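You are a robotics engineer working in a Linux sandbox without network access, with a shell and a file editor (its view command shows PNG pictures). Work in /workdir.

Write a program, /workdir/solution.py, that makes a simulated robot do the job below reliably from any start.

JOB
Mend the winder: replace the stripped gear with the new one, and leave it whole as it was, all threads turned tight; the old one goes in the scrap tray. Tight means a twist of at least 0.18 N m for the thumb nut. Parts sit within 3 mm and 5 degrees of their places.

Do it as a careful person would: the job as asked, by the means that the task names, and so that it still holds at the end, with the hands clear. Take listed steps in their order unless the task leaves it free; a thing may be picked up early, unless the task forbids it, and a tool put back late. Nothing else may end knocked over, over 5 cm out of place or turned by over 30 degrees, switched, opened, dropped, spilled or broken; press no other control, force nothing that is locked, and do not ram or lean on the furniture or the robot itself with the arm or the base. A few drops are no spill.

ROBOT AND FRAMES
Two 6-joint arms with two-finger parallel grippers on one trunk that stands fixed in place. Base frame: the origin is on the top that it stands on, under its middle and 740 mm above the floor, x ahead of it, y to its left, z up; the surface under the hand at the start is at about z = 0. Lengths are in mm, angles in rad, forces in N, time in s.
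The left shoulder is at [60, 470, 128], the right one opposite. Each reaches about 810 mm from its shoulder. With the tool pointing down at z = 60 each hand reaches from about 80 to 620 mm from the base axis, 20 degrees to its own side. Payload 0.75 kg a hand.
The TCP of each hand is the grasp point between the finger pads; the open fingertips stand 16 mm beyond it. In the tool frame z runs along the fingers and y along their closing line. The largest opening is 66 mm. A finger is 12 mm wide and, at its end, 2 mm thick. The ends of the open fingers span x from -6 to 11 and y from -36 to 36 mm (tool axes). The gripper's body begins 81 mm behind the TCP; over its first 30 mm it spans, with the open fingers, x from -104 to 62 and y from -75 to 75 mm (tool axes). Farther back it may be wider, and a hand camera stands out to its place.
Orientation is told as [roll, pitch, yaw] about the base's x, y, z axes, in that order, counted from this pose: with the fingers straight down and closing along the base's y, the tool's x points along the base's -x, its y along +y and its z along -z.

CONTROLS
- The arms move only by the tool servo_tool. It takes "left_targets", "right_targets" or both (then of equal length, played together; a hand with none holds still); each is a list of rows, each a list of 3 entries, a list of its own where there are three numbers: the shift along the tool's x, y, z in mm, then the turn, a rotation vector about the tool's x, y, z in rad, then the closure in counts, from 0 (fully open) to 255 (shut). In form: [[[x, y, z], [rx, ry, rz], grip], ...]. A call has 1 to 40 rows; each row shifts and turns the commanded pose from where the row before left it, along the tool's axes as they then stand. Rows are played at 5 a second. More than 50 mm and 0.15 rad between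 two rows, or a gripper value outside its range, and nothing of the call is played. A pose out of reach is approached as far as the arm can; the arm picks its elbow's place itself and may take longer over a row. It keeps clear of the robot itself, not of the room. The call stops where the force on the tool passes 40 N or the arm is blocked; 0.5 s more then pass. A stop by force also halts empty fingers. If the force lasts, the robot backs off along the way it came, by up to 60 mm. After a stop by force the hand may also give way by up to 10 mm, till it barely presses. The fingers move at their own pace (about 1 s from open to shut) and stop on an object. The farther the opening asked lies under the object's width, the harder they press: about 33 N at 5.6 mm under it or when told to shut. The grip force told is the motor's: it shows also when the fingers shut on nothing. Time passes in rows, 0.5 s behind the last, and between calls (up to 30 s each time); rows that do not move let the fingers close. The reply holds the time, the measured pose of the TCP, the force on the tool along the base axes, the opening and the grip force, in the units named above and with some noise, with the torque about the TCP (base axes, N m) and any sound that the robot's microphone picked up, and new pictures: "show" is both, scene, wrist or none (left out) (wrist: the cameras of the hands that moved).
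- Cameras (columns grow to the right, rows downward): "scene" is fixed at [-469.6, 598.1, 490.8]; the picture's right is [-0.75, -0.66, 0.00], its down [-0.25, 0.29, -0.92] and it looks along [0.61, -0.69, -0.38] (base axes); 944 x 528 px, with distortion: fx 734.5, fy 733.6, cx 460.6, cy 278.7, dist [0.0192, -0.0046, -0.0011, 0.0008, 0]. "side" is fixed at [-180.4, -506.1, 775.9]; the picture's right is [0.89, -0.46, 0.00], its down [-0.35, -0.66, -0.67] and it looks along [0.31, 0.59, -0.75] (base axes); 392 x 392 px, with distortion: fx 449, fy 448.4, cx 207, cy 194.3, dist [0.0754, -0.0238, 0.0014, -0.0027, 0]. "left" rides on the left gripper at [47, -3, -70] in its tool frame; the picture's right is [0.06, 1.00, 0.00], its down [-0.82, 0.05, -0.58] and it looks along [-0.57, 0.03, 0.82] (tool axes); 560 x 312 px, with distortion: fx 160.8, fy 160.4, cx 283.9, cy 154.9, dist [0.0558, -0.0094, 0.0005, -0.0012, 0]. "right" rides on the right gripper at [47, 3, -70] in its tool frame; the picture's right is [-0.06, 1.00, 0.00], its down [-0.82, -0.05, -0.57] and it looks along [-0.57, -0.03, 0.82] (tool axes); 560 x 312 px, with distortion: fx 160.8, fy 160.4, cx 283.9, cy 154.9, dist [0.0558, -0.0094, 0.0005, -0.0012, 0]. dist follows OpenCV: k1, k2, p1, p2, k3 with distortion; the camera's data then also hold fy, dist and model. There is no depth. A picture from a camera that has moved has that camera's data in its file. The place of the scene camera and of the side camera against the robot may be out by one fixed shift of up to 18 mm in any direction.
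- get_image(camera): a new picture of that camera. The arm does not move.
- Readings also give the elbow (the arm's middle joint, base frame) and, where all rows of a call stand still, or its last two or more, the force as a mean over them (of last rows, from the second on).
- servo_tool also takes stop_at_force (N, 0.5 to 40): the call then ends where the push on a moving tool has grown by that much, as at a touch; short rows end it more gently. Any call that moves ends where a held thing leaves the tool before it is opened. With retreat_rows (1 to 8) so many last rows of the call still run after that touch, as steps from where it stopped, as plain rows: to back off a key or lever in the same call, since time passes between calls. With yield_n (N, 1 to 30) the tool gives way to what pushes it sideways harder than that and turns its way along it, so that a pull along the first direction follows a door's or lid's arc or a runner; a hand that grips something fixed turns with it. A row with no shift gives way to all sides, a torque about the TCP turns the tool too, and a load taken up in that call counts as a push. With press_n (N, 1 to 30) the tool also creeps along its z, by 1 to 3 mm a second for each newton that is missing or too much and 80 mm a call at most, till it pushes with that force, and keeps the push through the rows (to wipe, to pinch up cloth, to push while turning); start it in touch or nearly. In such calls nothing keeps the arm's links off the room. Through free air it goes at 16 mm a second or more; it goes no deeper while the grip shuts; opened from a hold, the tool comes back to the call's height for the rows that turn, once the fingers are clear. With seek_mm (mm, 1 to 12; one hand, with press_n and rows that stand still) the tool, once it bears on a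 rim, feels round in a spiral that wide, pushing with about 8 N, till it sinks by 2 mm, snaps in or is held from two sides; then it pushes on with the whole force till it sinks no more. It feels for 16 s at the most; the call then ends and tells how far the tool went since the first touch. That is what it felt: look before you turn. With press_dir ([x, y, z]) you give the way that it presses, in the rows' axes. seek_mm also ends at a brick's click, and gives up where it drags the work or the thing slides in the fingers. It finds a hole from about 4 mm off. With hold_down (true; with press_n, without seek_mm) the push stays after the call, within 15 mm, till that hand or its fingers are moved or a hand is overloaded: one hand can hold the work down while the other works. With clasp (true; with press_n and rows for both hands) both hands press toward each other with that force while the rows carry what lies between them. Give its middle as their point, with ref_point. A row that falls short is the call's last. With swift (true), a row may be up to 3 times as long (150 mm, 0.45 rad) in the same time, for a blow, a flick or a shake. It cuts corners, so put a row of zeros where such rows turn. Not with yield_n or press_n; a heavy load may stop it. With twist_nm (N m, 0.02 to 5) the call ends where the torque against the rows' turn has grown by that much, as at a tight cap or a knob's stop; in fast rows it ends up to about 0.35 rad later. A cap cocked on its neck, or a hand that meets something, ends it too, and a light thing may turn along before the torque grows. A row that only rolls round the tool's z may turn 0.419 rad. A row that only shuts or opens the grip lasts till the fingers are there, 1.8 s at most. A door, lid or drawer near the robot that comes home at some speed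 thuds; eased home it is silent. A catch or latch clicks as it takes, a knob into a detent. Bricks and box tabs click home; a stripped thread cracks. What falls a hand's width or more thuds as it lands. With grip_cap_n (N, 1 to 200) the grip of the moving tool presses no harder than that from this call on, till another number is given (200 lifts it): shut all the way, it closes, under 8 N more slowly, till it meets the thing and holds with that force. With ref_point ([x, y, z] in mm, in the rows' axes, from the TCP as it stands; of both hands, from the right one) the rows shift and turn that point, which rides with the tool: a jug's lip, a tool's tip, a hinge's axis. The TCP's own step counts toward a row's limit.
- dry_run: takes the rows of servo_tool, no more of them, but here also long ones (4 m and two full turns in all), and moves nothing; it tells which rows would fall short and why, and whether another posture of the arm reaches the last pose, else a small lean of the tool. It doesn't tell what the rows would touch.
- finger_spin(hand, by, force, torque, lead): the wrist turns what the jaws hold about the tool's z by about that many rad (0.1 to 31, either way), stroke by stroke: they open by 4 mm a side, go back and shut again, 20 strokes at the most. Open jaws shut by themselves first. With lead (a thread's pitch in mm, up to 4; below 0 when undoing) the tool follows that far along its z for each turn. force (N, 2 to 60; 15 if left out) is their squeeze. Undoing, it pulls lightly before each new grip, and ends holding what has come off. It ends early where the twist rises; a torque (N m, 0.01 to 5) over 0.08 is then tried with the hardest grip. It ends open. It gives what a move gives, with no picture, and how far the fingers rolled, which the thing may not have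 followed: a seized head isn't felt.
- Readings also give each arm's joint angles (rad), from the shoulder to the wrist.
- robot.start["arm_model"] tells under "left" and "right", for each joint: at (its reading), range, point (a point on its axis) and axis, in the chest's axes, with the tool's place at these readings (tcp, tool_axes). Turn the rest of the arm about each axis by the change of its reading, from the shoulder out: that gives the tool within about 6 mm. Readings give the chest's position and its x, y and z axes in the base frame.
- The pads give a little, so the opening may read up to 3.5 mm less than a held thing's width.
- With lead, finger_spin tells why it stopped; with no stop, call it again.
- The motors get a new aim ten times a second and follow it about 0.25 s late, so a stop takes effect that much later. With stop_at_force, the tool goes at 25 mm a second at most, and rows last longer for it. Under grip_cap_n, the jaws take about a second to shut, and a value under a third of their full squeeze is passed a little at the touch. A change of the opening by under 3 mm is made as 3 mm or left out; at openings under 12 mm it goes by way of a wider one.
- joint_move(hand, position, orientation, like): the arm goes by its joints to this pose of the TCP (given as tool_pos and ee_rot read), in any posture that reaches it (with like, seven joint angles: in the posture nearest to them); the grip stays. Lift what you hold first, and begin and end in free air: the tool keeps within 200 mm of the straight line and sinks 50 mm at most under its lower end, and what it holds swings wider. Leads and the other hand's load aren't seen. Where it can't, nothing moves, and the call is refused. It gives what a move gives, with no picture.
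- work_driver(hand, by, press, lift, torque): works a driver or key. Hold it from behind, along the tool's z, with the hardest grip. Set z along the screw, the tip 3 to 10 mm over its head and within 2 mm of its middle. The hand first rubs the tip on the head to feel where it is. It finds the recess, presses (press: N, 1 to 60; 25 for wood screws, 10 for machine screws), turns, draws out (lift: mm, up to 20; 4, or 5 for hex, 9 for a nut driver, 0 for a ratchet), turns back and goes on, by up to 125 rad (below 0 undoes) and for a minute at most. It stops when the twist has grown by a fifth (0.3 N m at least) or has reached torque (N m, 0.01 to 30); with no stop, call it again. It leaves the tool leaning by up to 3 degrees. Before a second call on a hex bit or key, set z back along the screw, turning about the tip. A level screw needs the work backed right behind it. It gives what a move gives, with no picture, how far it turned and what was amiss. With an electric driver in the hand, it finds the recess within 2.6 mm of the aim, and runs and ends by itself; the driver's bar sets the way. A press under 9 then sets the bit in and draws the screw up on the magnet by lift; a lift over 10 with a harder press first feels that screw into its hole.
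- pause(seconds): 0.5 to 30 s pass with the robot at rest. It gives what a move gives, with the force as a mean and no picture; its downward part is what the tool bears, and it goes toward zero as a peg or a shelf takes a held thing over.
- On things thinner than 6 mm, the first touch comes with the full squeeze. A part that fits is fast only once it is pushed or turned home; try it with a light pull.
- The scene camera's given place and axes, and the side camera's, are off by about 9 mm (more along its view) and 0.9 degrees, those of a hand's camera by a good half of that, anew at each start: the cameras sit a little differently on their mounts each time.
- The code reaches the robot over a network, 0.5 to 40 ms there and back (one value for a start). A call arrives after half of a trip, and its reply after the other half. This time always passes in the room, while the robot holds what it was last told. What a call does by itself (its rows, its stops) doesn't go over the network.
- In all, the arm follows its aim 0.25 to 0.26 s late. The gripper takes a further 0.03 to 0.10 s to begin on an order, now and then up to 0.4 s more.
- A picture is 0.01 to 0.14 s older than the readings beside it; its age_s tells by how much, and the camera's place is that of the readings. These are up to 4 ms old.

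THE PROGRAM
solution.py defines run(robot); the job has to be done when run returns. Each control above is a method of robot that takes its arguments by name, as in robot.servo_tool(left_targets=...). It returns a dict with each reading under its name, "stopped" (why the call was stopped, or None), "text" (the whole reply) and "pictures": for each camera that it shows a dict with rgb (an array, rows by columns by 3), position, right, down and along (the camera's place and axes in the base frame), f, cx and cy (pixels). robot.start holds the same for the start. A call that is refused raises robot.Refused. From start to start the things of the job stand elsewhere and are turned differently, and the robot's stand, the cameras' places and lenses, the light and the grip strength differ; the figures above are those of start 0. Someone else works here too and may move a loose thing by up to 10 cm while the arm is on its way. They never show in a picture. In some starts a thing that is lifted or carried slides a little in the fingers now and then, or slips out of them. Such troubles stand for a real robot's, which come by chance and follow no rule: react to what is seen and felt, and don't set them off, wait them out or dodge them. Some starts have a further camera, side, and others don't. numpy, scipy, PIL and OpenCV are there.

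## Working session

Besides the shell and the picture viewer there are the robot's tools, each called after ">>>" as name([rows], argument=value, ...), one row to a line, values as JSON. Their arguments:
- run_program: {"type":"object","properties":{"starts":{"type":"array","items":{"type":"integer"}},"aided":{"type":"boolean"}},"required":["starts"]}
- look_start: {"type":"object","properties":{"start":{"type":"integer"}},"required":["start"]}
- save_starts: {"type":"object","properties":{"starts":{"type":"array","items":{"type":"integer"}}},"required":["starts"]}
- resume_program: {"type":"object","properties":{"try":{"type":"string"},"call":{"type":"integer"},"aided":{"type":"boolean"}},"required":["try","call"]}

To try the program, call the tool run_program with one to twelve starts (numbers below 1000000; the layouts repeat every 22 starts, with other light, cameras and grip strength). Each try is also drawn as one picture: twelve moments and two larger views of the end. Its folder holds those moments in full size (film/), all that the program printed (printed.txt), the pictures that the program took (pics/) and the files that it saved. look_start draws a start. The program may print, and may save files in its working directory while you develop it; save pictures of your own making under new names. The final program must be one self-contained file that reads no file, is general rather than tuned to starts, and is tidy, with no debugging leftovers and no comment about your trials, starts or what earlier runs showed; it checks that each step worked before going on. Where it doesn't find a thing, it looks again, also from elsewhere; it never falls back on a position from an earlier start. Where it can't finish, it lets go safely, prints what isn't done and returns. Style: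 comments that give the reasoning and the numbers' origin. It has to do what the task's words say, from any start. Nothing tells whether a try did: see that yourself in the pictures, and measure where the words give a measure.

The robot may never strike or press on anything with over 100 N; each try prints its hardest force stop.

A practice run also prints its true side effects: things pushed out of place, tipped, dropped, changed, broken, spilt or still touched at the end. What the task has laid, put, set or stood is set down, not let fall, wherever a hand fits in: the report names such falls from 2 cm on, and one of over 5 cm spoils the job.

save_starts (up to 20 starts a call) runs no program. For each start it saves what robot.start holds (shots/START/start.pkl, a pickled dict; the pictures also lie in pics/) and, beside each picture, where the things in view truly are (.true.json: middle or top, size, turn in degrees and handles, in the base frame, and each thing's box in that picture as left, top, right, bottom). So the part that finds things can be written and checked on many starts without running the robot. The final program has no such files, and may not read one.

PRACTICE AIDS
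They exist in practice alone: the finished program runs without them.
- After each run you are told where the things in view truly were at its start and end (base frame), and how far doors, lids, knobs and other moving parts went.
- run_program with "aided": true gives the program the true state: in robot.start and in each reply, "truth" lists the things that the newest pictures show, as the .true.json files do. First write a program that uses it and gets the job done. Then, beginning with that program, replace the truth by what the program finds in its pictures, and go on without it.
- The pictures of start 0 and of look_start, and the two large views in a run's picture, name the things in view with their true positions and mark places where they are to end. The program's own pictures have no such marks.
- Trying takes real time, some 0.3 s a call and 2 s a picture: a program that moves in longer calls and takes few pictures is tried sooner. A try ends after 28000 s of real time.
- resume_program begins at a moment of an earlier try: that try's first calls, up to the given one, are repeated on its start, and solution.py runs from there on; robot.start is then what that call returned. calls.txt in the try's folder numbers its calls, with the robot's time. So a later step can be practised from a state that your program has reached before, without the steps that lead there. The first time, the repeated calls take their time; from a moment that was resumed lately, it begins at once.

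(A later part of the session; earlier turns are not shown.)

```bash
cd /workdir; cat src/d_vision.py src/e_arm.py; cat tools/dev.py tools/build.sh
```

```text
# ---------------------------------------------------------------- pictures


class Shot:
    """One picture with its lens. `camera` is the camera's pose in the world."""

    def __init__(self, picture):
        self.image = picture["rgb"].astype(np.float32)
        self.size = np.array(self.image.shape[1::-1])
        self.focal = np.array([picture["f"], picture.get("fy", picture["f"])], float)
        self.centre = np.array([picture["cx"], picture["cy"]], float)
        self.dist = np.array(picture.get("dist", np.zeros(5)), float)
        axes = np.stack([picture["right"], picture["down"], picture["along"]], 1)
        self.told = pose(picture["position"], Rotation.from_matrix(axes).as_matrix())
        self.camera = self.told

    def project(self, points):
        """Pixels of points in the camera's frame; far outside for those out of view."""
        z = points[..., 2]
        x, y = points[..., 0] / np.maximum(z, 1e-3), points[..., 1] / np.maximum(z, 1e-3)
        r = np.minimum(x * x + y * y, 5.0)
        k1, k2, p1, p2, k3 = self.dist
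        g = 1 + r * (k1 + r * (k2 + r * k3))
        bent = np.stack([x * g + 2 * p1 * x * y + p2 * (r + 2 * x * x),
                         y * g + p1 * (r + 2 * y * y) + 2 * p2 * x * y], -1)
        return np.where((z > 5)[..., None], np.clip(bent * self.focal + self.centre, -1e4, 1e4), -1e4)

    def pixels(self, points):
        return self.project(apply(inverse(self.camera), points))

    def inside(self, uv, border=3):
        return ((uv > border) & (uv < self.size - 1 - border)).all(-1)

    def sample(self, uv, layer=None):
        layer = self.image if layer is None else layer
        uv = np.asarray(uv, np.float32)
        flat = uv.reshape(-1, 2)
        flat = np.vstack([flat, np.zeros((-len(flat) % 512 + 512, 2), np.float32)]).reshape(-1, 512, 2)
        values = cv2.remap(layer, flat, None, cv2.INTER_LINEAR, borderMode=cv2.BORDER_REPLICATE)
        return values.reshape((-1,) + layer.shape[2:])[:uv.size // 2].reshape(uv.shape[:-1] + layer.shape[2:])

    def normals(self, seen_from, points, tangents):
        """Pixels of edge points and the directions across the edges there."""
        uv = self.project(apply(seen_from, points))
        along = unit(self.project(apply(seen_from, points + 0.1 * tangents)) - uv)
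        return uv, np.c_[-along[:, 1], along[:, 0]]

    def find_edges(self, uv, across, reach):
        """Offset and strength of the best colour step within `reach` pixels of each point."""
        s = np.arange(-reach - 1, reach + 1.01, 0.25)
        line = uv[:, None] + s[None, :, None] * across[:, None]
        along = np.c_[-across[:, 1], across[:, 0]][:, None]
        profile = sum(self.sample(line + k * along) for k in (-0.8, 0, 0.8)) / 3
        step = np.linalg.norm(profile[:, 5:] - profile[:, :-5], axis=2)
        s = (s[5:] + s[:-5]) / 2
        peak = (step[:, 1:-1] >= step[:, :-2]) & (step[:, 1:-1] > step[:, 2:])
        merit = np.sqrt(step[:, 1:-1]) * peak * np.exp(-0.5 * (s[1:-1] / reach) ** 2)
        i, k = merit.argmax(1) + 1, np.arange(len(uv))
        a, b, c = step[k, i - 1], step[k, i], step[k, i + 1]
        offset = s[i] + 0.25 * np.clip(0.5 * (a - c) / np.minimum(a - 2 * b + c, -1e-6), -1, 1)
        return offset, b * (merit.max(1) > 0)


def hidden(camera, points, bodies, margin):
    """Which world points lie behind one of the bodies, given as (solids, pose)."""
    mask = np.zeros(len(points), bool)
    for solids, where in bodies:
        back = inverse(where)
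        eye, local = apply(back, camera[:3, 3]), apply(back, points)
        for solid in solids:
            mask |= solid.blocks(eye, local, margin)
    return mask


def outline(shot, bodies, blockers):
    """The edges of the bodies that show in the shot: world points, tangents, weights."""
    points, tangents, faces = [np.zeros((0, 3))], [np.zeros((0, 3))], [[]]
    for solids, where in bodies:
        eye = apply(inverse(where), shot.camera[:3, 3])
        for solid in solids:
            for p, t, f in solid.edges(eye):
                points.append(apply(where, p))
                tangents.append(t @ where[:3, :3].T)
                faces.append(f)
    points, tangents, faces = np.vstack(points), np.vstack(tangents), np.concatenate(faces)
    keep = shot.inside(shot.pixels(points))
    keep[keep] = ~(hidden(shot.camera, points[keep], bodies, -0.1)
                   | hidden(shot.camera, points[keep], blockers, 1.5))
    # A crease between two faces of one colour is fainter than a silhouette.
    return points[keep], tangents[keep], np.where(faces[keep] == 1, 1.0, 0.3)


class Fit:
    """A pose found in a picture, its covariance, and the share of the outline that matched."""

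    def __init__(self, where, covariance, match, count):
        self.pose, self.covariance, self.match, self.count = where, covariance, match, count


def align(shot, edges_at, start, prior, covariance, reaches):
    """Move a pose until its outline lies on the picture's edges.

    edges_at(pose) gives the outline in the world. The pose is held near `prior`
    by `covariance`, which is told in the pose's own axes.
    """
    where, stiffness = start, np.linalg.inv(covariance)
    information, to_camera = stiffness, inverse(shot.camera)
    match, count = 0.0, 0
    for reach in reaches:
        points, tangents, weights = edges_at(where)
        if len(points) < 6:
            return Fit(prior, covariance, 0.0, 0)
        uv, across = shot.normals(to_camera, points, tangents)
        offset, strength = shot.find_edges(uv, across, reach)
        goal, local = uv + offset[:, None] * across, apply(inverse(where), points)
        trust = weights * np.clip((strength - 4) / 20, 0, 1)  # grain makes steps of about 4 grey levels
        for _ in range(3):
            def miss(m):
                return ((shot.project(apply(to_camera @ m, local)) - goal) * across).sum(1)
            r = miss(where)
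            slope = np.stack([(miss(where @ twist(d)) - r) / d.sum()
                              for d in np.diag([1e-2] * 3 + [1e-4] * 3)], 1)
            # Neighbouring points err alike, so each counts as good to only 0.6 pixel.
            w = trust / (1 + (r / (0.4 * reach)) ** 2) ** 2 / 0.6 ** 2
            information = stiffness + slope.T @ (slope * w[:, None])
            pull = slope.T @ (w * r) + stiffness @ untwist(inverse(prior) @ where)
            where = where @ twist(-np.linalg.solve(information, pull))
        count = len(points)
        match = (weights * (strength > 6) * (np.abs(miss(where)) < 0.8)).sum() / weights.sum()
    return Fit(where, np.linalg.inv(information), match, count)

# ---------------------------------------------------------------- arms


class Chain:
    """Kinematics of one arm in the base frame, from the robot's own arm model."""

    JOINTS = [0, 1, 3, 4, 5, 6]  # the third joint of the model is a dummy

    def __init__(self, start, side):
        model = start["arm_model"][side]
        chest = pose(start["chest position"], np.array(start["chest axes"]).T)
        self.at = np.array(model["at"])[self.JOINTS]
        self.limits = np.array(model["range"])[self.JOINTS]
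        self.axes = unit(np.array(model["axis"])[self.JOINTS]) @ chest[:3, :3].T
        self.points = apply(chest, np.array(model["point"])[self.JOINTS])
        axes = Rotation.from_matrix(np.array(model["tool_axes"]).T).as_matrix()
        self.tool = chest @ pose(model["tcp"], axes)

    def forward(self, q):
        """The tool's pose and its Jacobian (shift and turn per joint, base axes)."""
        m, axes, points = np.eye(4), [], []
        for axis, point, angle in zip(self.axes, self.points, q - self.at):
            axes.append(m[:3, :3] @ axis)
            points.append(apply(m, point))
            r = rotation(axis * angle)
            m = m @ pose(point - r @ point, r)
        tool, axes = m @ self.tool, np.array(axes)
        return tool, np.vstack([np.cross(axes, tool[:3, 3] - np.array(points)).T, axes.T])

    def solve(self, goal, q):
        """Joint angles near q that give the pose, or None."""
        for _ in range(40):
            tool, jacobian = self.forward(q)
            error = np.r_[goal[:3, 3] - tool[:3, 3], rotvec(goal[:3, :3] @ tool[:3, :3].T)]
            if np.abs(error * LEVERS).max() < 0.01:
                return q
            step = np.linalg.lstsq(jacobian, error, rcond=None)[0]
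            q = q + step * min(1.0, 0.4 / np.abs(step).max())
        return None


LEVERS = np.array([1, 1, 1, 100, 100, 100.0])  # makes turns comparable with shifts, in mm


class Unreachable(Exception):
    pass


class Arm:
    """One arm, moved in the world frame by where its fingers truly are.

    The motors' readings are off by a few degrees. A Kalman filter, fed by every
    picture of the winder, keeps these errors in `state`:
    joint offsets, sag of shoulder and elbow, the base's place in the world, the
    fingers' place on the wrist, and a small rest that holds only nearby.
    """

    OFFSETS, SAG, BASE, TOOL, REST = slice(0, 6), slice(6, 8), slice(8, 11), slice(11, 17), slice(17, 23)
    REST_SPREAD = spread([0.5] * 3, [0.002] * 3)

    def __init__(self, robot, side):
        self.robot, self.side = robot, side
        self.chain = Chain(robot.start, side)
        self.base = np.eye(4)
        self.state = np.zeros(23)
        self.doubt = spread([0.015, 0.02, 0.02, 0.05, 0.04, 0.05], [0.02] * 2, [15, 15, 0.04],
                            [0.8] * 3, [0.004] * 3, [0.5] * 3, [0.002] * 3)
        # A joint rests this far from its aim after moving down or up: friction holds it.
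        self.band = np.array([[-6, 3], [-24, 7], [-8, 8], [-1, 8], [-6, 5], [-6, 1]]) / 1000
        self.grip, self.q = 0, None
        self.read(robot.start)
        self.aim = self.reading
        self.mount = inverse(self.reading) @ Shot(robot.start["pictures"][side]).told
        self.fixed_at = self.q

    def read(self, reply):
        side = self.side
        self.reply = reply
        turn = Rotation.from_euler("xyz", reply[side + "_ee_rot"]).as_matrix()
        self.reading = pose(reply[side + "_tool_pos"], turn @ DOWN)
        joints = np.array(reply[side + "_joint angles"])[Chain.JOINTS]
        solved = self.chain.solve(self.reading, joints)
        self.q = joints if solved is None else solved
        self.width = reply[side + "_gripper_width"]
        self.force = np.array(reply[side + "_ft_force"])
        self.torque = np.array(reply[side + "_ft_torque"])

    # ------------------------------------------------------------ where the hand is

    def _bend(self, q, state):
        """True less read joint angles. Sag grows with the hand's lever about the joint."""
        bend = state[self.OFFSETS].copy()
        bend[1:3] += state[self.SAG] * self.chain.forward(q)[1][2, 1:3] / 400
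        return bend

    def _ends(self, state):
        x, y, yaw = state[self.BASE]
        return upright(x, y, 0, yaw) @ self.base, twist(state[self.TOOL] + state[self.REST])

    def hand(self, q=None, state=None):
        q, state = self.q if q is None else q, self.state if state is None else state
        base, tool = self._ends(state)
        return base @ self.chain.forward(q + self._bend(q, state))[0] @ tool

    def joints_for(self, goal, near):
        """The readings at which the hand truly has this pose."""
        base, tool = self._ends(self.state)
        q = self.chain.solve(inverse(base) @ goal @ inverse(tool), near + self._bend(near, self.state))
        if q is None:
            raise Unreachable()
        return q - self._bend(q - self._bend(q, self.state), self.state)

    def predict(self):
        """The camera's pose, its covariance, and its change with the state (camera axes)."""
        moved = untwist(inverse(self.hand(self.fixed_at)) @ self.hand()) * LEVERS
        keep = np.ones(23)
        keep[self.REST] = np.exp(-np.linalg.norm(moved) / 150 - 0.03)
        self.state, self.fixed_at = self.state * keep, self.q
        self.doubt = self.doubt * np.outer(keep, keep)
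        self.doubt[self.REST, self.REST] += (1 - keep[-1] ** 2) * self.REST_SPREAD
        camera = self.hand() @ self.mount
        slope = np.stack([untwist(inverse(camera) @ self.hand(state=self.state + d) @ self.mount) / 1e-5
                          for d in 1e-5 * np.eye(23)], 1)
        return camera, slope @ self.doubt @ slope.T, slope

    def correct(self, shift, before, after, slope):
        """Take in that the camera's pose moved by `shift` and its covariance shrank."""
        gain = self.doubt @ slope.T @ np.linalg.inv(before)
        self.state = self.state + gain @ shift
        self.doubt = self.doubt - gain @ (before - after) @ gain.T

    # ------------------------------------------------------------ moving

    def play(self, aims, show=False, rest=1, **options):
        """Aim the motors at these joint angles, one set a row."""
        rows = []
        for q in aims:
            goal = self.chain.forward(q)[0]
            change = untwist(inverse(self.aim) @ goal)
            parts = int(max(np.linalg.norm(change[:3]) / 49, np.linalg.norm(change[3:]) / 0.149)) + 1
            for left in range(parts, 0, -1):
                step = untwist(inverse(self.aim) @ goal) / left
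                rows.append([step[:3].tolist(), step[3:].tolist(), self.grip])
                self.aim = self.aim @ twist(step)
        rows += [[[0, 0, 0], [0, 0, 0], self.grip]] * rest
        while rows:
            batch, rows = rows[:40], rows[40:]
            self.read(self.robot.servo_tool(**{self.side + "_targets": batch}, **options,
                                            show="wrist" if show and not rows else "none"))
            if self.reply["stopped"]:
                self.forget_aim()
                return False
        return True

    def forget_aim(self):
        """After a stop the robot aims at about where the hand has come to rest."""
        self.aim = self.reading

    def path(self, goals, step):
        """Joint angles along straight lines through the goals, easing in and out."""
        here, track = self.hand(), [self.q]
        for goal in goals:
            shift = goal[:3, 3] - here[:3, 3]
            swing = wrap(yaw_of(goal) - yaw_of(here))
            # Turn the way round that the wrist's range allows.
            roll = self.joints_for(goal, track[-1])[5]
            swing += 2 * np.pi * self.ROLL * np.round((wrap(roll) - roll) / (2 * np.pi))
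            lean = rotvec(here[:3, :3].T @ rotation((0, 0, -swing)) @ goal[:3, :3])
            n = int(max(np.linalg.norm(shift) / step, np.hypot(swing, np.linalg.norm(lean)) / 0.11)) + 1
            pace = np.minimum(1, np.minimum(np.arange(n + 1), np.arange(n + 1)[::-1]) * 0.5 + 0.5)
            for f in np.cumsum(pace)[n == 1:] / pace.sum():
                axes = rotation((0, 0, swing * f)) @ here[:3, :3] @ rotation(lean * f)
                track.append(self.joints_for(pose(here[:3, 3] + shift * f, axes), track[-1]))
            here = goal
        return np.array(track)

    @property
    def ROLL(self):
        return np.sign(self.chain.forward(self.q)[1][5, 5])

    def follow(self, track, learn=True, **options):
        """Run the joints along the track, each aimed ahead by what its friction holds back."""
        steps = np.diff(track, axis=0)
        way = np.sign(steps) * (np.abs(steps) * len(steps) > 0.001)
        middle, half = self.band.mean(1), np.diff(self.band, axis=1)[:, 0] / 2
        aims = np.vstack([track[0] + middle + 0.7 * half * way[0], track[1:] + middle + half * way])
        done = self.play(aims, **options)
        if done and learn:
            for j in np.flatnonzero(way[-1]):
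                side = int(way[-1, j] > 0)
                miss = np.clip(track[-1, j] - self.q[j], -0.015, 0.015)
                self.band[j, side] += 0.5 * miss
                self.band[j, 1 - side] += 0.15 * miss
                self.band[j] = np.sort(self.band[j])
        return done

    def move(self, *goals, step=30, **options):
        return self.follow(self.path(goals, step), **options)

    def settle(self, goal, tip=(0, 0, 0), within=(0.4, 0.8, 0.012), tries=10):
        """Nudge the hand until the point `tip` (tool frame) is where `goal` has it.

        `within` bounds the miss sideways, in height and in angle. Small misses are
        left to the light joints, as the shoulder jerks by millimetres when it starts.
        """
        scale = np.repeat(within, (2, 1, 3))
        for _ in range(tries):
            def miss(q):
                hand = self.hand(q)
                return np.r_[apply(goal, tip) - apply(hand, tip), rotvec(goal[:3, :3] @ hand[:3, :3].T)] / scale
            error = miss(self.q)
            if max(np.hypot(*error[:2]), abs(error[2]), np.linalg.norm(error[3:])) < 1:
                return True
            slope = np.stack([(error - miss(self.q + d)) / 1e-4 for d in 1e-4 * np.eye(6)], 1)
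            best = None
            for bits in range(1, 64):
                use = np.array([bits >> j & 1 for j in range(6)], bool)
                change = np.zeros(6)
                change[use] = np.linalg.lstsq(slope[:, use], error, rcond=None)[0]
                cost = ((error - slope @ change) ** 2).sum() + ((slope * JERK)[:, use] ** 2).sum()
                if best is None or cost < best[0]:
                    best = cost, change
            self.follow(np.array([self.q, self.q + best[1]]), rest=0)
        return False

    def set_grip(self, width, rest=1, **options):
        """Open or shut to a width in mm."""
        self.grip = int(np.clip(round(255 * (1 - width / 66)), 0, 255))
        return self.play([], rest=rest, **options)


JERK = np.array([1.0, 1.5, 1.5, 1.2, 1.2, 1.5]) / 1000  # scatter of each joint's stop, rad


# ======== development harness ========
import pickle, time
np.set_printoptions(precision=2, suppress=True, linewidth=200)
LOG=[]; NOTE=[]
class Spy:
    def __init__(s,robot): s._r=robot; s.start=robot.start; s.Refused=robot.Refused; s.truth={}; s._see(robot.start); LOG.append(dict(name='start',out=robot.start,args={}))
    def _see(s,o):
        for t in o.get('truth',[]): s.truth[t['name']]=t
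    def __getattr__(s,n):
        def f(*a,**k):
            o=getattr(s._r,n)(*a,**k); LOG.append(dict(name=n,args=k,out=o)); s._see(o)
            for l in o['text'].split('\n'):
                if not l.startswith(('t:','left','right','chest','taken')): print(f'   [{len(LOG)-1}] >',l[:300])
            return o
        return f
def say(*a): print(f'[{len(LOG)-1}]',*a)
def note(**k): LOG[-1].setdefault('notes',[]).append(k)
#!/bin/sh
# build.sh [experiment]  -> solution.py
cd /workdir; cat src/*.py > solution.py
if [ -n "$1" ]; then cat tools/dev.py "$1" >> solution.py; fi
cp solution.py tools/sol.py; python3 -m py_compile solution.py
```

```bash
cd /workdir; cat tools/cal4.py; echo ------; cat tools/cal5.py; echo ------; cat tools/cal7.py; echo -----; cat tools/exp_head.py; echo ----; cat tools/mont.py tools/zoom.py; cat tools/geo.py
```

```text
from cal3 import *
X=np.array([np.r_[v['X0'][:3,3],np.degrees(rv(v['X0'][:3,:3]))] for v in V])
print(X[0::2].mean(0),X[0::2].std(0)); print(X[1::2].mean(0),X[1::2].std(0))
def geo(p,X,G,w):
    Pp,Tn=lines(G,w); Xi=inv(X); uv=proj(p,ap(Xi,Pp)); t=proj(p,ap(Xi,Pp+.1*Tn))-uv; t/=np.linalg.norm(t,axis=1)[:,None]; return Pp,uv,np.c_[-t[:,1],t[:,0]]
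for v in V:
    p=v['ims'][0][0]; g=cv2.GaussianBlur(p['rgb'].astype(np.float32).mean(2),(0,0),1.5); g=np.log(g+10)
    Pp,uv,nr=geo(p,v['X0'],G,66); a=np.arange(-9,9.1,1); dd=np.stack(np.meshgrid(a,a,a),-1).reshape(-1,3)
    U=proj(p,ap(inv(v['X0']),Pp[None]-dd[:,None]))
    f=lambda U:g[U[...,1].round().astype(int).clip(0,311),U[...,0].round().astype(int).clip(0,559)]
    sc=np.minimum(np.abs(f(U+2*nr)-f(U-2*nr)),.6).sum(1)
    v['X']=T(None,dd[sc.argmax()])@v['X0']
free=['xn','an','t','b','xf','af','c']
for w in(4,3,3,2,2,1.5,1.5):
    cs=[]
    for v in V:
        c=[]
        for p,op in v['ims']:
            Pp,uv,nr=geo(p,v['X'],G,op); s,g=search(p['rgb'].astype(np.float32),uv,nr,w); c.append((uv+s[:,None]*nr,nr,np.clip(g/30,0,1)*(1 if op>1 else np.tile(np.arange(30)<12,2))))
        cs.append(c)
    for gn in range(3):
        N=6*len(V)+len(free); H=np.zeros((N,N)); b=np.zeros(N)
        for k,(v,c) in enumerate(zip(V,cs)):
            r=lambda X,G:np.concatenate([((proj(p,ap(inv(X),lines(G,op)[0]))-u)*n).sum(1) for (p,op),(u,n,_) in zip(v['ims'],c)])
            r0=r(v['X'],G); J=np.zeros((len(r0),N))
            for j in range(6):
                d=np.zeros(6); d[j]=1e-2 if j<3 else 1e-4; J[:,6*k+j]=(r(v['X']@D(d),G)-r0)/d[j]
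            for j,n in enumerate(free):
                G2=dict(G); G2[n]+=1e-3; J[:,6*len(V)+j]=(r(v['X'],G2)-r0)/1e-3
            wt=np.concatenate([x[2] for x in c])/(1+(r0/(.3*w))**2)**2/.3**2; H+=J.T@(J*wt[:,None]); b+=J.T@(wt*r0); v['res']=r0
            E=inv(v['X0'])@v['X']; e=np.r_[E[:3,3],rv(E[:3,:3])]; pw=np.array([1/9]*3+[1/.006**2]*3); v['e']=e
            H[6*k:6*k+6,6*k:6*k+6]+=np.diag(pw); b[6*k:6*k+6]+=pw*e
        x=-np.linalg.solve(H+1e-6*np.eye(N),b)
        for k,v in enumerate(V): v['X']=v['X']@D(x[6*k:6*k+6])
        for j,n in enumerate(free): G[n]+=x[6*len(V)+j]
print({k:round(float(v),3) for k,v in G.items()})
E=np.array([v['e'] for v in V])*np.r_[1,1,1,57.3,57.3,57.3]; print('L',E[0::2].mean(0),E[0::2].std(0)); print('R',E[1::2].mean(0),E[1::2].std(0))
print(E[:12]); print(np.round([np.median(np.abs(v['res'])) for v in V],2))
print(np.median([v['res'][:60] for v in V],0).round(2)); print(V[10]['res'].reshape(4,60).round(1)[1:3])
Xt=np.array([v['X'][:3,3] for v in V]); print(Xt[0::2].mean(0),Xt[0::2].std(0),Xt[1::2].mean(0),Xt[1::2].std(0))
------
from bundle import *
from kin import *
import pickle
I=np.eye(4)
G=dict(bx0=-57.,bx1=57.,by0=-124,by1=124,bz=16,cz=44.5,br=13.3,bz1=59,nr=13.1,nz=71,hr=12,hz0=64,hz1=84,sr=7,fr=27,fz0=71,fz1=74,kr0=18,kr1=15,kz=139,ur=13,aw=7,az0=75,az1=80,ay=112,py=102.5,pr=9.4,pz=111,cx=44,cy0=-74,cy1=104)
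def model(g,v=None):
    return [(pr,I) for pr in[('box',g['bx0'],g['bx1'],g['by0'],g['by1'],0,g['bz']),('box',-g['cx'],g['cx'],g['cy0'],g['cy1'],g['bz'],g['cz']),('cyl',0,0,g['cz'],g['br'],g['bz1'],g['br']),('cyl',0,0,59,g['nr'],g['nz'],g['nr']),
     ('cyl',0,60,g['hz0'],g['hr'],g['hz1'],g['hr']),('cyl',0,60,g['cz'],g['sr'],g['hz0'],g['sr']),('cyl',0,-45,g['fz0'],g['fr'],g['fz1'],g['fr']),('cyl',0,-45,g['fz1'],g['kr0'],g['kz'],g['kr1']),('cyl',0,-45,58,g['ur'],g['fz0'],g['ur']),
     ('box',-g['aw'],g['aw'],60,g['ay'],g['az0'],g['az1']),('cyl',0,g['py'],g['az1'],g['pr'],g['pz'],g['pr'])]]
def coarse(p,C,M,mask):
    # region score on teal/wood samples
    im=cv2.GaussianBlur(p['rgb'],(0,0),1).astype(np.float32); s=im.sum(2)+20; teal=np.clip((np.minimum(im[...,1],im[...,2])-im[...,0])/s/.1,0,1); wood=np.clip((im[...,0]-im[...,2])/s/.15,0,1)
    best=None
    gx,gy=np.meshgrid(np.arange(-75,76,5.),np.arange(-140,141,5.)); gx=gx.ravel();gy=gy.ravel()
    cov=(abs(gx)<44)&(gy>-74)&(gy<104); pl=(abs(gx)<57)&(abs(gy)<124); P=np.c_[gx,gy,np.where(cov,44.5,16)]
    ok=np.ones(len(P),bool)
    for pr,B in M: ok&=~hidden(pr,C[:3,3],P+[0,0,.5])
    P=P[ok];cov=cov[ok];pl=pl[ok]
    def sc(x):
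        u=proj(p,ap(inv(T(ex(x[3:])@C[:3,:3],C[:3,3]+x[:3])),P)).astype(np.float32); f=lambda a:cv2.remap(a,u[:,:1],u[:,1:],1)[:,0]
        t,w=f(teal),f(wood); return -(np.where(cov,t-w,np.where(pl,w-t,-w-t))).sum()+(x[3:]**2).sum()/.03**2
    from scipy.optimize import minimize
    x=min((np.r_[a,b,c,0,0,0] for a in range(-24,25,6) for b in range(-24,25,6) for c in(-12,0,12)),key=sc)
    S=np.r_[5,5,5,.03,.03,.03]; r=minimize(lambda y:sc(y*S),x/S,method='Powell',options=dict(xtol=.05,ftol=1e-4)); x=r.x*S
    return T(ex(x[3:])@C[:3,:3],C[:3,3]+x[:3])
if __name__=='__main__':
  views=[]
  for run in ['004_start5','004_start13','004_start7']:
    L=pickle.load(open('runs/'+run+'/log.pkl','rb')); c=[t for t in L[0]['out']['truth'] if t['name']=='thumb nut'][0]['centre']; W=T(None,[c[0],c[1],0]); K=Kin(L[0]['out'],'left')
    for i,e in enumerate(L[1:],1):
        o=e['out']
        if 'left' in o.get('pictures',{}):
            p=o['pictures']['left']; C0=inv(W)@camT(p); m=fingermask(p['rgb']); H=T(rpy(*o['left_ee_rot']),o['left_tool_pos']); q=K.ik(H,np.array(o['left_joint angles'])[IDX])
            views.append(dict(run=run,i=i,p=p,C=coarse(p,C0,model(G),m),C0=C0,mask=m,W=W,K=K,q=q,H=H,o=o,tag=e['tag']))
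  bundle(views,model,G,[],ws=(5,3,2))
  G=bundle(views,model,G,[k for k in G if k not in('cy0','cy1')],ws=(3,2,1.5,1.5))
  for v in views: print(v['run'][9:],v['i'],v['tag'],v['C'][:3,3]-v['C0'][:3,3],np.degrees(rv(v['C'][:3,:3]@v['C0'][:3,:3].T)),len(v['res']),np.median(np.abs(v['res'])).round(2))
  pickle.dump((G,views),open('/tmp/views.pkl','wb'))
------
# finger shape, with several openings and kinematic mounts as priors
from cal3 import *
exec(open('/workdir/tools/cal4.py').read().split("for v in V:\n    p=v['ims'][0][0]; g=")[0].split('\n',3)[3])
for s,run in((5,'004_start5'),(13,'004_start13'),(7,'004_start7')):
    L=pickle.load(open('runs/'+run+'/log.pkl','rb')); V[2*s]['ims']=V[2*s]['ims'][:1]+[(e['out']['pictures']['left'],e['out']['left_gripper_width']) for e in L[1:] if e['tag']=='rep']
src=open('/workdir/tools/cal4.py').read(); src="for v in V:\n    p=v['ims'][0][0]; g="+src.split("for v in V:\n    p=v['ims'][0][0]; g=")[1].split("print(E[:12])")[0]
src=src.replace("(1 if op>1 else np.tile(np.arange(30)<12,2))","np.tile((np.arange(30)!=26)*(np.arange(30)<12 if op<20 else 1),2)*(1 if len(v['ims'])==1 else 3)").replace("ap(inv(v['X0']),Pp[None]-dd[:,None])","ap(inv(v['X0']),Pp[None]-dd[:,None]@v['X0'][:3,:3].T*[1,1,1])").replace("T(None,dd[sc.argmax()])@v['X0']","v['X0']@T(None,dd[sc.argmax()])").replace("dd=np.stack(np.meshgrid(a,a,a),-1)","dd=np.stack(np.meshgrid(a,a,a*2),-1)").replace("[1/9]*3","[1/16,1/16,1/36]")
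G.update({'xn': 8.793, 'an': 0.21, 't': 0.887, 'b': 0.401, 'xf': 1.4, 'af': 0.33, 'c': 0.083})
src=src.replace("free=['xn','an','t','b','xf','af','c']","free=['xn','an','t','b','xf','af','c','c0']")
exec(src)
for s in(5,13,7): print(s,V[2*s]['e']*[1,1,1,57.3,57.3,57.3],[o for _,o in V[2*s]['ims']]); print(np.array([[np.median(r[a]) for a in(slice(0,4),slice(8,12),slice(12,16),slice(22,26),slice(27,30),slice(30,34),slice(38,42),slice(42,46),slice(52,56),slice(57,60))] for r in V[2*s]['res'].reshape(-1,60)]).round(2))
-----
import numpy as np, pickle, time, cv2
from scipy.spatial.transform import Rotation as Rot
np.set_printoptions(precision=2, suppress=True, linewidth=200)
R0=np.diag([-1.,1,-1])
def rpy(r,p,y): return Rot.from_euler('xyz',[r,p,y]).as_matrix()@R0
def rv(R): return Rot.from_matrix(R).as_rotvec()
def ex(v): return Rot.from_rotvec(v).as_matrix()
def T(R=None,p=(0,0,0)):
    M=np.eye(4); M[:3,3]=p
    if R is not None: M[:3,:3]=R
    return M
def inv(M): return T(M[:3,:3].T,-M[:3,:3].T@M[:3,3])
def ap(M,P): return np.asarray(P,float)@M[:3,:3].T+M[:3,3]
IDX=[0,1,3,4,5,6]
class Kin:
    def __init__(s,start,h):
        m=start['arm_model'][h]; s.at=np.array(m['at'])[IDX]; s.ax=np.array(m['axis'])[IDX]; s.ax/=np.linalg.norm(s.ax,axis=1)[:,None]
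        c=np.array([0,0,128.]); s.pt=np.array(m['point'])[IDX]+c; s.H=T(Rot.from_matrix(np.array(m['tool_axes']).T).as_matrix(),np.array(m['tcp'])+c)
    def fk(s,q):
        M=np.eye(4); A=[];Pt=[]
        for a,p,d in zip(s.ax,s.pt,q-s.at):
            A.append(M[:3,:3]@a); Pt.append(ap(M,p)); R=ex(a*d); M=M@T(R,p-R@p)
        H=M@s.H; A=np.array(A); return H,np.vstack([np.cross(A,H[:3,3]-np.array(Pt)).T,A.T])
    def ik(s,H,q):
        for _ in range(20):
            F,J=s.fk(q); q=q+np.linalg.solve(J,np.r_[H[:3,3]-F[:3,3],rv(H[:3,:3]@F[:3,:3].T)])
        return q
LOG=[]
class A:
    def __init__(s,robot,h):
        s.r=robot; s.h=h; s.last=robot.start; s.g=0; s.K=Kin(robot.start,h); s.read(robot.start); s.cmd=s.H.copy()
        s.band=np.array([[-5,3],[-25,10],[-11,9],[-6,6],[-7,7],[-5,4]])/1000
    def read(s,o):
        s.last=o; s.H=T(rpy(*o[s.h+'_ee_rot']),o[s.h+'_tool_pos']); s.q=s.K.ik(s.H,np.array(o[s.h+'_joint angles'])[IDX])
    def call(s,name,tag='',**k):
        o=getattr(s.r,name)(**k)
        if s.h+'_tool_pos' in o: s.read(o)
        LOG.append(dict(name=name,tag=tag,args=k,out=o,cmd=s.cmd.copy(),h=s.h,band=s.band.copy()))
        for l in o['text'].split('\n'):
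            if not l.startswith(('t:','left','right','chest','taken')): print('     >',l[:400])
        return o
    def play(s,qs,show='none',tag='',hold=0,**k):
        rows=[]
        for q in qs:
            H=s.K.fk(q)[0]; d=inv(s.cmd)@H; rows.append([d[:3,3].tolist(),rv(d[:3,:3]).tolist(),s.g]); s.cmd=H
        rows+=[[[0,0,0],[0,0,0],s.g]]*hold
        return s.call('servo_tool',tag=tag,**{s.h+'_targets':rows},show=show,**k)
    def go(s,H,step=25,astep=.1,hold=1,**k):
        H0=s.K.fk(s.q)[0]; w=rv(H0[:3,:3].T@H[:3,:3]); d=H[:3,3]-H0[:3,3]; n=max(1,int(np.ceil(max(np.linalg.norm(d)/step,np.linalg.norm(w)/astep))))
        qs=[s.q]
        for f in np.arange(1,n+1)/n: qs.append(s.K.ik(T(H0[:3,:3]@ex(w*f),H0[:3,3]+d*f),qs[-1]))
        qs=np.array(qs); dq=np.diff(qs,axis=0); mid=s.band.mean(1); half=(s.band[:,1]-s.band[:,0])/2
        sg=np.sign(dq)*(np.abs(dq)*n>.0008); q0=s.q
        s.play([qs[0]+mid+.8*half*sg[0]]+list(qs[1:]+mid+half*sg),hold=hold,**k)
        e=qs[-1]+mid+half*sg[-1]-s.q; mv=s.q-q0
        for j in range(6):
            if sg[-1,j]:
                i=int(sg[-1,j]>0); s.band[j,i]+=.8*(e[j]-s.band[j,i])
        print(len(LOG),k.get('tag',''),'want',dq.sum(0)*1000,'qerr',(s.q-qs[-1])*1000,'perr',s.H[:3,3]-H[:3,3],'band',(s.band*1000).round().astype(int).tolist())
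    def pic(s,cam=None,tag=''):
        return s.call('get_image',tag=tag,camera=cam or s.h)
def truth(o,name):
    return [x for x in o['truth'] if x['name']==name][0]
def run(robot):
    LOG.append(dict(name='start',tag='',out=robot.start))
    try: main(robot)
    finally: pickle.dump(LOG,open('log.pkl','wb'))
----
import sys,pickle,numpy as np,cv2
def pics(path,cam=None):
    L=pickle.load(open(path,'rb')); out=[]
    for i,e in enumerate(L):
        for c,p in e['out'].get('pictures',{}).items():
            if cam is None or c in cam: out.append((i+1,c,p,e))
    return out
def montage(ims,cols,out='/tmp/a.png',scale=1):
    ims=[cv2.resize(i,None,fx=scale,fy=scale,interpolation=cv2.INTER_CUBIC if scale>1 else cv2.INTER_AREA) if scale!=1 else i for i in ims]
    h=max(i.shape[0] for i in ims); w=max(i.shape[1] for i in ims); rows=-(-len(ims)//cols)
    M=np.zeros((rows*h,cols*w,3),np.uint8)
    for k,i in enumerate(ims): M[k//cols*h:k//cols*h+i.shape[0],k%cols*w:k%cols*w+i.shape[1]]=i
    cv2.imwrite(out,M[:,:,::-1])
def label(im,t):
    im=np.ascontiguousarray(im).copy(); cv2.putText(im,str(t),(3,14),0,0.45,(255,255,0),1,cv2.LINE_AA); return im
if __name__=='__main__':
    P=pics(sys.argv[1]+'/log.pkl',sys.argv[2].split(','))
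    if len(sys.argv)>5: 
        sel=eval(sys.argv[5]); P=[p for p in P if p[0] in sel]
    montage([label(p['rgb'],f"{i} {e.get('tag','')}") for i,c,p,e in P],int(sys.argv[3]),scale=float(sys.argv[4]))
import sys,numpy as np,cv2
sys.path.insert(0,'/workdir/tools')
from mont import *
def zoom(im,box,s,grid=10):
    x0,y0,x1,y1=box
    z=cv2.resize(im[y0:y1,x0:x1],None,fx=s,fy=s,interpolation=cv2.INTER_CUBIC).copy()
    if grid:
      for x in range(-(-x0//grid)*grid,x1,grid):
        X=int((x-x0+.5)*s); cv2.line(z,(X,0),(X,5),(255,255,0)); 
        if x%(2*grid)==0: cv2.putText(z,str(x),(X-12,17),0,.4,(255,255,0),1,cv2.LINE_AA)
      for y in range(-(-y0//grid)*grid,y1,grid):
        Y=int((y-y0+.5)*s); cv2.line(z,(0,Y),(5,Y),(255,255,0)); cv2.putText(z,str(y),(7,Y+4),0,.4,(255,255,0),1,cv2.LINE_AA)
    return z
import numpy as np, cv2
from scipy.spatial.transform import Rotation as Rot
from scipy.optimize import least_squares
np.set_printoptions(precision=3, suppress=True, linewidth=160)
R0=np.diag([-1.,1,-1])
def rpy(r,p,y): return Rot.from_euler('xyz',[r,p,y]).as_matrix()@R0
def rv(R): return Rot.from_matrix(R).as_rotvec()
def ex(v): return Rot.from_rotvec(v).as_matrix()
def T(R=None,p=(0,0,0)):
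    M=np.eye(4); M[:3,3]=p
    if R is not None: M[:3,:3]=R
    return M
def inv(M): return T(M[:3,:3].T,-M[:3,:3].T@M[:3,3])
def ap(M,P): return np.asarray(P,float)@M[:3,:3].T+M[:3,3]
def D(x): return T(ex(x[3:]),x[:3])
def camT(p):
    R=np.stack([p['right'],p['down'],p['along']],1); return T(Rot.from_matrix(R).as_matrix(),p['position'])
def proj(p,X):
    z=np.maximum(X[...,2],1e-3); x=X[...,0]/z; y=X[...,1]/z; r=np.minimum(x*x+y*y,5.); k1,k2,p1,p2,k3=p['dist']
    g=1+r*(k1+r*(k2+r*k3))
    return np.stack([p['f']*(x*g+2*p1*x*y+p2*(r+2*x*x))+p['cx'],p['fy']*(y*g+p1*(r+2*y*y)+2*p2*x*y)+p['cy']],-1)
def rays(p,uv):
    K=np.array([[p['f'],0,p['cx']],[0,p['fy'],p['cy']],[0,0,1]])
    n=cv2.undistortPointsIter(np.asarray(uv,float).reshape(-1,1,2),K,np.array(p['dist'],float),None,None,(3,30,1e-9)).reshape(-1,2)
    return np.c_[n,np.ones(len(n))]
def onplane(p,C,uv,z):
    d=rays(p,uv)@C[:3,:3].T; return C[:3,3]+d*((z-C[2,3])/d[:,2])[:,None]
# primitives: ('box',x0,x1,y0,y1,z0,z1) ('cyl',x,y,z0,r0,z1,r1)
def samples(pr,eye,n=24):
    "points, tangents, face-visible flag"
    if pr[0]=='box':
        lo=np.array(pr[1:7:2],float); hi=np.array(pr[2:7:2],float); P=[];Tn=[];V=[]
        s=(np.arange(n)+.5)/n
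        for a in range(3):
            b,c=(a+1)%3,(a+2)%3
            for sb in (0,1):
                for sc in (0,1):
                    ss=s if a<2 else np.array([.3,.5,.7])
                    q=np.zeros((len(ss),3)); q[:,a]=lo[a]+(hi[a]-lo[a])*ss; q[:,b]=(lo,hi)[sb][b]; q[:,c]=(lo,hi)[sc][c]
                    vb=(eye[b]-q[0,b])*(2*sb-1)>0; vc=(eye[c]-q[0,c])*(2*sc-1)>0
                    P.append(q); Tn.append(np.tile(np.eye(3)[a],(len(ss),1))); V.append(np.full(len(ss),int(vb)+int(vc)))
        return np.vstack(P),np.vstack(Tn),np.concatenate(V)
    _,x,y,z0,r0,z1,r1=pr[:7]; c=np.array([x,y,0.]); a=np.arange(n)*2*np.pi/n; u=np.c_[np.cos(a),np.sin(a),0*a]; t=np.c_[-np.sin(a),np.cos(a),0*a]
    k=(r0-r1)/(z1-z0); nrm=u+[0,0,k]; P=[];Tn=[];V=[]
    for z,r,sg in((z0,r0,-1),(z1,r1,1)):
        q=c+u*r+[0,0,z]; P.append(q); Tn.append(t); V.append((((eye-q)*nrm).sum(1)>0).astype(int)+int((eye[2]-z)*sg>0))
    e=eye-c; d=np.hypot(e[0],e[1]); cs=(r0-k*(e[2]-z0))/max(d,1e-6); s=(np.arange(6)+.5)/6
    for sg in(-1,1):
        b=np.arctan2(e[1],e[0])+sg*np.arccos(np.clip(cs,-1,1)); w=np.array([np.cos(b),np.sin(b),0])
        A=c+w*r0+[0,0,z0]; B=c+w*r1+[0,0,z1]
        P.append(A+np.outer(s,B-A)); Tn.append(np.tile((B-A)/np.linalg.norm(B-A),(6,1))); V.append(np.full(6,int(abs(cs)<.95)))
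    return np.vstack(P),np.vstack(Tn),np.concatenate(V)
def hidden(pr,eye,P,m=-0.15):
    d=P-eye; d=np.where(np.abs(d)<1e-9,1e-9,d); L=np.linalg.norm(d,axis=1); end=1-0.6/L
    if pr[0]=='box':
        lo=np.array(pr[1:7:2],float)-m; hi=np.array(pr[2:7:2],float)+m
        a=(lo-eye)/d; b=(hi-eye)/d
        return np.maximum(np.minimum(a,b).max(1),0)<np.minimum(np.maximum(a,b).min(1),end)
    _,x,y,z0,r0,z1,r1=pr[:7]
    a=(z0-m-eye[2])/d[:,2]; b=(z1+m-eye[2])/d[:,2]; t0=np.maximum(np.minimum(a,b),0); t1=np.minimum(np.maximum(a,b),end)
    k=(r1-r0)/(z1-z0); e=eye[:2]-[x,y]; ra=r0+m+k*(eye[2]-z0); rb=k*d[:,2]
    A=(d[:,:2]**2).sum(1)-rb**2; B=d[:,:2]@e-ra*rb; C=e@e-ra**2
    f=lambda t:A*t*t+2*B*t+C
    tm=np.clip(-B/np.where(np.abs(A)<1e-9,1e-9,A),t0,t1)
    return (t0<t1)&(np.minimum(np.minimum(f(t0),f(t1)),f(tm))<0)
def search(img,uv,nr,w):
    s=np.arange(-w-1,w+1.01,.25); tg=np.c_[-nr[:,1],nr[:,0]]; pf=0
    for o in(-1,0,1):
        q=(uv+o*tg)[:,None]+s[None,:,None]*nr[:,None]
        pf=pf+cv2.remap(img,q[...,0].astype(np.float32),q[...,1].astype(np.float32),cv2.INTER_CUBIC,borderMode=cv2.BORDER_REPLICATE)/3
    g=np.linalg.norm(pf[:,4:]-pf[:,:-4],axis=2); s=s[2:-2]
    pk=(g[:,1:-1]>=g[:,:-2])&(g[:,1:-1]>g[:,2:]); sc=g[:,1:-1]*pk*np.exp(-.5*(s[1:-1]/w)**2)
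    i=sc.argmax(1)+1; k=np.arange(len(i)); a,b,c=g[k,i-1],g[k,i],g[k,i+1]
    return s[i]+.25*.5*(a-c)/np.minimum(a-2*b+c,-1e-6),b*(sc.max(1)>0)
def draw(p,pts,box=None,s=4,found=None):
    im=p['rgb']; x0,y0,x1,y1=box or (0,0,im.shape[1],im.shape[0])
    z=cv2.resize(im[y0:y1,x0:x1],None,fx=s,fy=s,interpolation=cv2.INTER_CUBIC).copy()
    for P,col in((pts,(255,0,255)),(found,(0,255,0))):
        if P is not None:
            for u in P:
                if np.abs(u).max()<3000: cv2.circle(z,(int(((u[0]-x0+.5)*s-.5)*16),int(((u[1]-y0+.5)*s-.5)*16)),18,col,-1,cv2.LINE_AA,4)
    return z
```

View /workdir/start0/pics/000_scene.png

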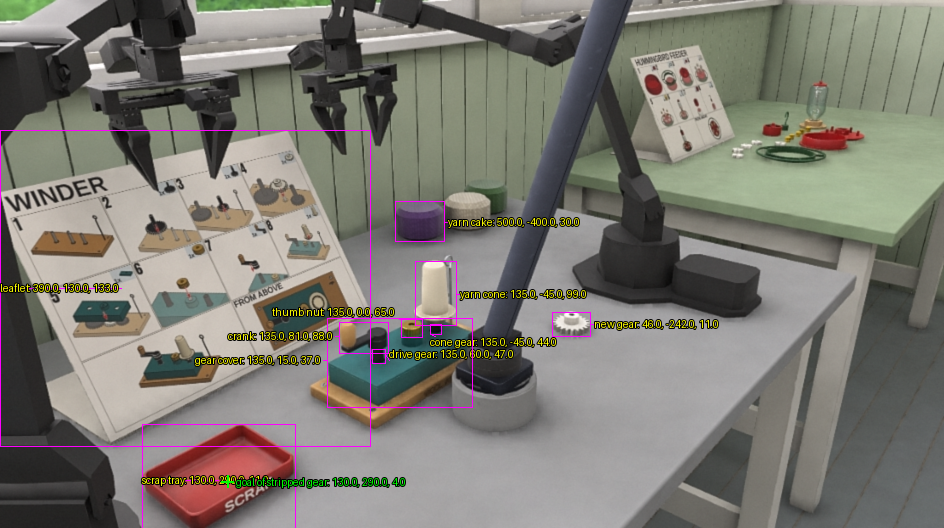

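```bash
cd /workdir; python3 tools/mont.py runs/005_start5 left 3 1; cat shots/5/pics/000_scene.true.json | head -c 3500; ls shots/5/pics runs runs/005_start5
```

```text
{"time_s": 0.0, "things": [{"name": "drive gear", "centre": [235.0, 160.0, 47.0], "size": [68.0, 68.0, 58.0], "yaw": -90.0, "tilt": 0, "foot_top_z": [18.0, 76.0], "box": [426, 388, 439, 403]}, {"name": "cone gear", "centre": [235.0, 55.0, 44.0], "size": [38.0, 38.0, 52.0], "yaw": -90.0, "tilt": 0, "foot_top_z": [18.0, 70.0], "box": [489, 368, 500, 378]}, {"name": "new gear", "centre": [307.0, -101.0, 11.0], "size": [48.0, 48.0, 22.0], "yaw": -74.0, "tilt": 0, "foot_top_z": [0.0, 22.0], "box": [513, 342, 548, 366]}, {"name": "gear cover", "centre": [235.0, 115.0, 37.0], "size": [178.0, 88.0, 42.0], "yaw": -90.0, "tilt": 0, "foot_top_z": [16.0, 59.0], "box": [380, 362, 535, 447]}, {"name": "thumb nut", "centre": [235.0, 100.0, 65.0], "size": [27.0, 26.0, 12.0], "yaw": -90.0, "tilt": 0, "foot_top_z": [59.0, 71.0], "box": [458, 362, 480, 379]}, {"name": "crank", "centre": [235.0, 181.0, 88.0], "size": [66.0, 24.0, 47.0], "yaw": -90.0, "tilt": 0, "foot_top_z": [64.0, 111.0], "box": [394, 356, 443, 389]}, {"name": "yarn cone", "centre": [235.0, 55.0, 99.0], "size": [54.0, 54.0, 81.0], "yaw": -90.0, "tilt": 0, "foot_top_z": [58.0, 139.0], "box": [473, 302, 516, 369]}, {"name": "winder scrap", "top": [230.0, 390.0, 4.0], "size": [114.0, 94.0], "yaw": -90.0}, {"name": "scrap tray", "centre": [230.0, 390.0, 11.0], "size": [120.0, 100.0, 22.0], "yaw": -90.0, "tilt": 0, "foot_top_z": [0.0, 22.0], "box": [183, 497, 202, 534]}, {"name": "leaflet", "centre": [535.0, 228.0, 133.0], "size": [420.0, 193.0, 265.0], "yaw": -79.0, "tilt": 0, "foot_top_z": [0.0, 265.0], "box": [56, 168, 403, 459]}, {"name": "yarn cake", "centre":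 [565.0, -405.0, 30.0], "size": [94.0, 94.0, 60.0], "yaw": -180.0, "tilt": 0, "foot_top_z": [0.0, 60.0], "box": [509, 249, 556, 288]}, {"name": "yarn cake", "centre": [600.0, -510.0, 30.0], "size": [94.0, 94.0, 60.0], "yaw": -180.0, "tilt": 0, "foot_top_z": [0.0, 60.0], "box": [530, 238, 574, 274]}]}runs:
003_start5
004_start13
004_start5
004_start7
005_start5

runs/005_start5:
calls.txt
film
film.png
log.pkl
pics
printed.txt
solution.py

shots/5/pics:
000_left.json
000_left.png
000_left.true.json
000_right.json
000_right.png
000_right.true.json
000_scene.json
000_scene.png
000_scene.true.json
000_side.json
000_side.png
000_side.true.json
```

View /tmp/a.png

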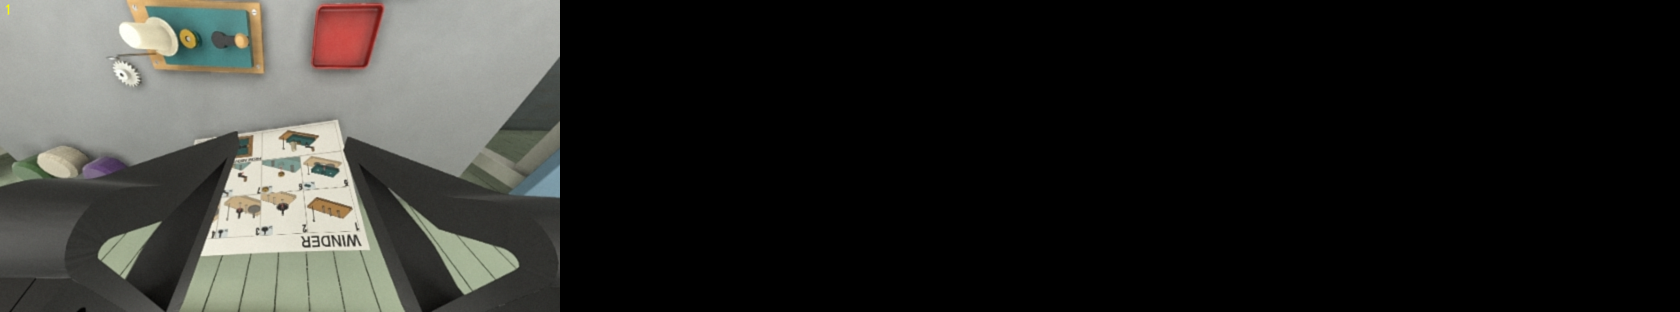

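```bash
cd /workdir; cat tools/cal3.py; python3 tools/mont.py runs/004_start13 left 3 1; cp /tmp/a.png /tmp/b.png; cat runs/004_start13/solution.py | sed -n 68,120p
```

```text
from bundle import *
import pickle
V=[]
for s in range(40):
    d=pickle.load(open(f'shots/{s}/start.pkl','rb'))
    for h in('left','right'):
        p=d['pictures'][h]; H=T(rpy(*d[h+'_ee_rot']),d[h+'_tool_pos'])
        V.append(dict(s=s,h=h,ims=[(p,66.)],X0=inv(H)@camT(p)))
P={i:(p,e) for i,c,p,e in pics('runs/003_start5/log.pkl',['left'])}
V[10]['ims']+=[(P[49][0],0.),(P[50][0],33.),(P[45][0],66.)]
for v in V[:6]: print(v['s'],v['h'],v['X0'][:3,3],np.degrees(rv(v['X0'][:3,:3])),v['ims'][0][0]['f'],v['ims'][0][0]['cx'],v['ims'][0][0]['cy'],v['ims'][0][0]['dist'])
print('f range',min(v['ims'][0][0]['f'] for v in V),max(v['ims'][0][0]['f'] for v in V),set(v['ims'][0][0]['rgb'].shape for v in V))
def lines(G,w):
    Pp=[];Tn=[];N=[]
    for sg in(-1,1):
        for u in np.linspace(2,34,12):
            Pp.append([G['xn']+G['an']*u,sg*(w/2+G['t']+G['b']*u),16-u]); Tn.append([G['an'],sg*G['b'],-1])
        for u in np.linspace(2,50,14):
            Pp.append([-G['xf']-G['af']*u,sg*(w/2+G['c0']+G['c']*u),16-u]); Tn.append([-G['af'],sg*G['c'],-1])
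        for x in(-3,-1,1,3):
            Pp.append([x,sg*(w/2+G['c0']),16]); Tn.append([1,0,0])
    return np.array(Pp,float),np.array(Tn,float)
G=dict(xn=6,an=.15,t=2,b=.35,xf=6,af=.15,c=0,c0=0)
if __name__=='__main__':
  ims=[]
  for k in (0,1,10,21):
    v=V[k]; p=v['ims'][0][0]; ims.append(draw(p,proj(p,ap(inv(v['X0']),lines(G,66)[0])),(100,100,460,312),2))
  montage(ims,2)
def main(robot):
    a=A(robot,'left')
    c=np.array(truth(robot.start,'thumb nut')['centre']); c[2]=0
    P=lambda x,y,z,yaw=0,r=0,p=0:T(rpy(r,p,yaw),c+[x,y,z])
    a.go(T(rpy(0,0,0),[c[0],a.H[1,3],330]))
    a.go(P(0,20,280),show='wrist')
    rng=np.random.default_rng(1)
    for k,d in enumerate([(0,0,30),(30,0,0),(-30,0,0),(0,30,0),(0,-30,0),(0,0,-12)]):
        a.g=[0,50,100,150,200,240][k]
        a.go(P(10+d[0],20+d[1],195+d[2]))
        a.go(P(10,20,195),step=10); a.go(P(10,20,195)); a.go(P(10,20,195),show='wrist',tag='rep')
    a.g=0
    for x,y,z,yaw in[(20,60,150,0),(20,140,150,0),(0,60,160,.8),(0,60,160,1.45),(0,30,190,.7),(0,30,190,-.7),(0,30,190,-1.5),(0,60,150,-1.5),(0,-40,200,0),(0,-110,210,0),(-40,0,200,0),(40,0,220,0)]:
        a.go(P(x,y,z,yaw)); a.go(P(x,y,z,yaw),show='wrist',tag='var')
    print(robot.dry_run(left_targets=[[[0,0,1],[0,0,0],0]]))
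    a.go(P(0,100,200)); a.pic('scene')
```

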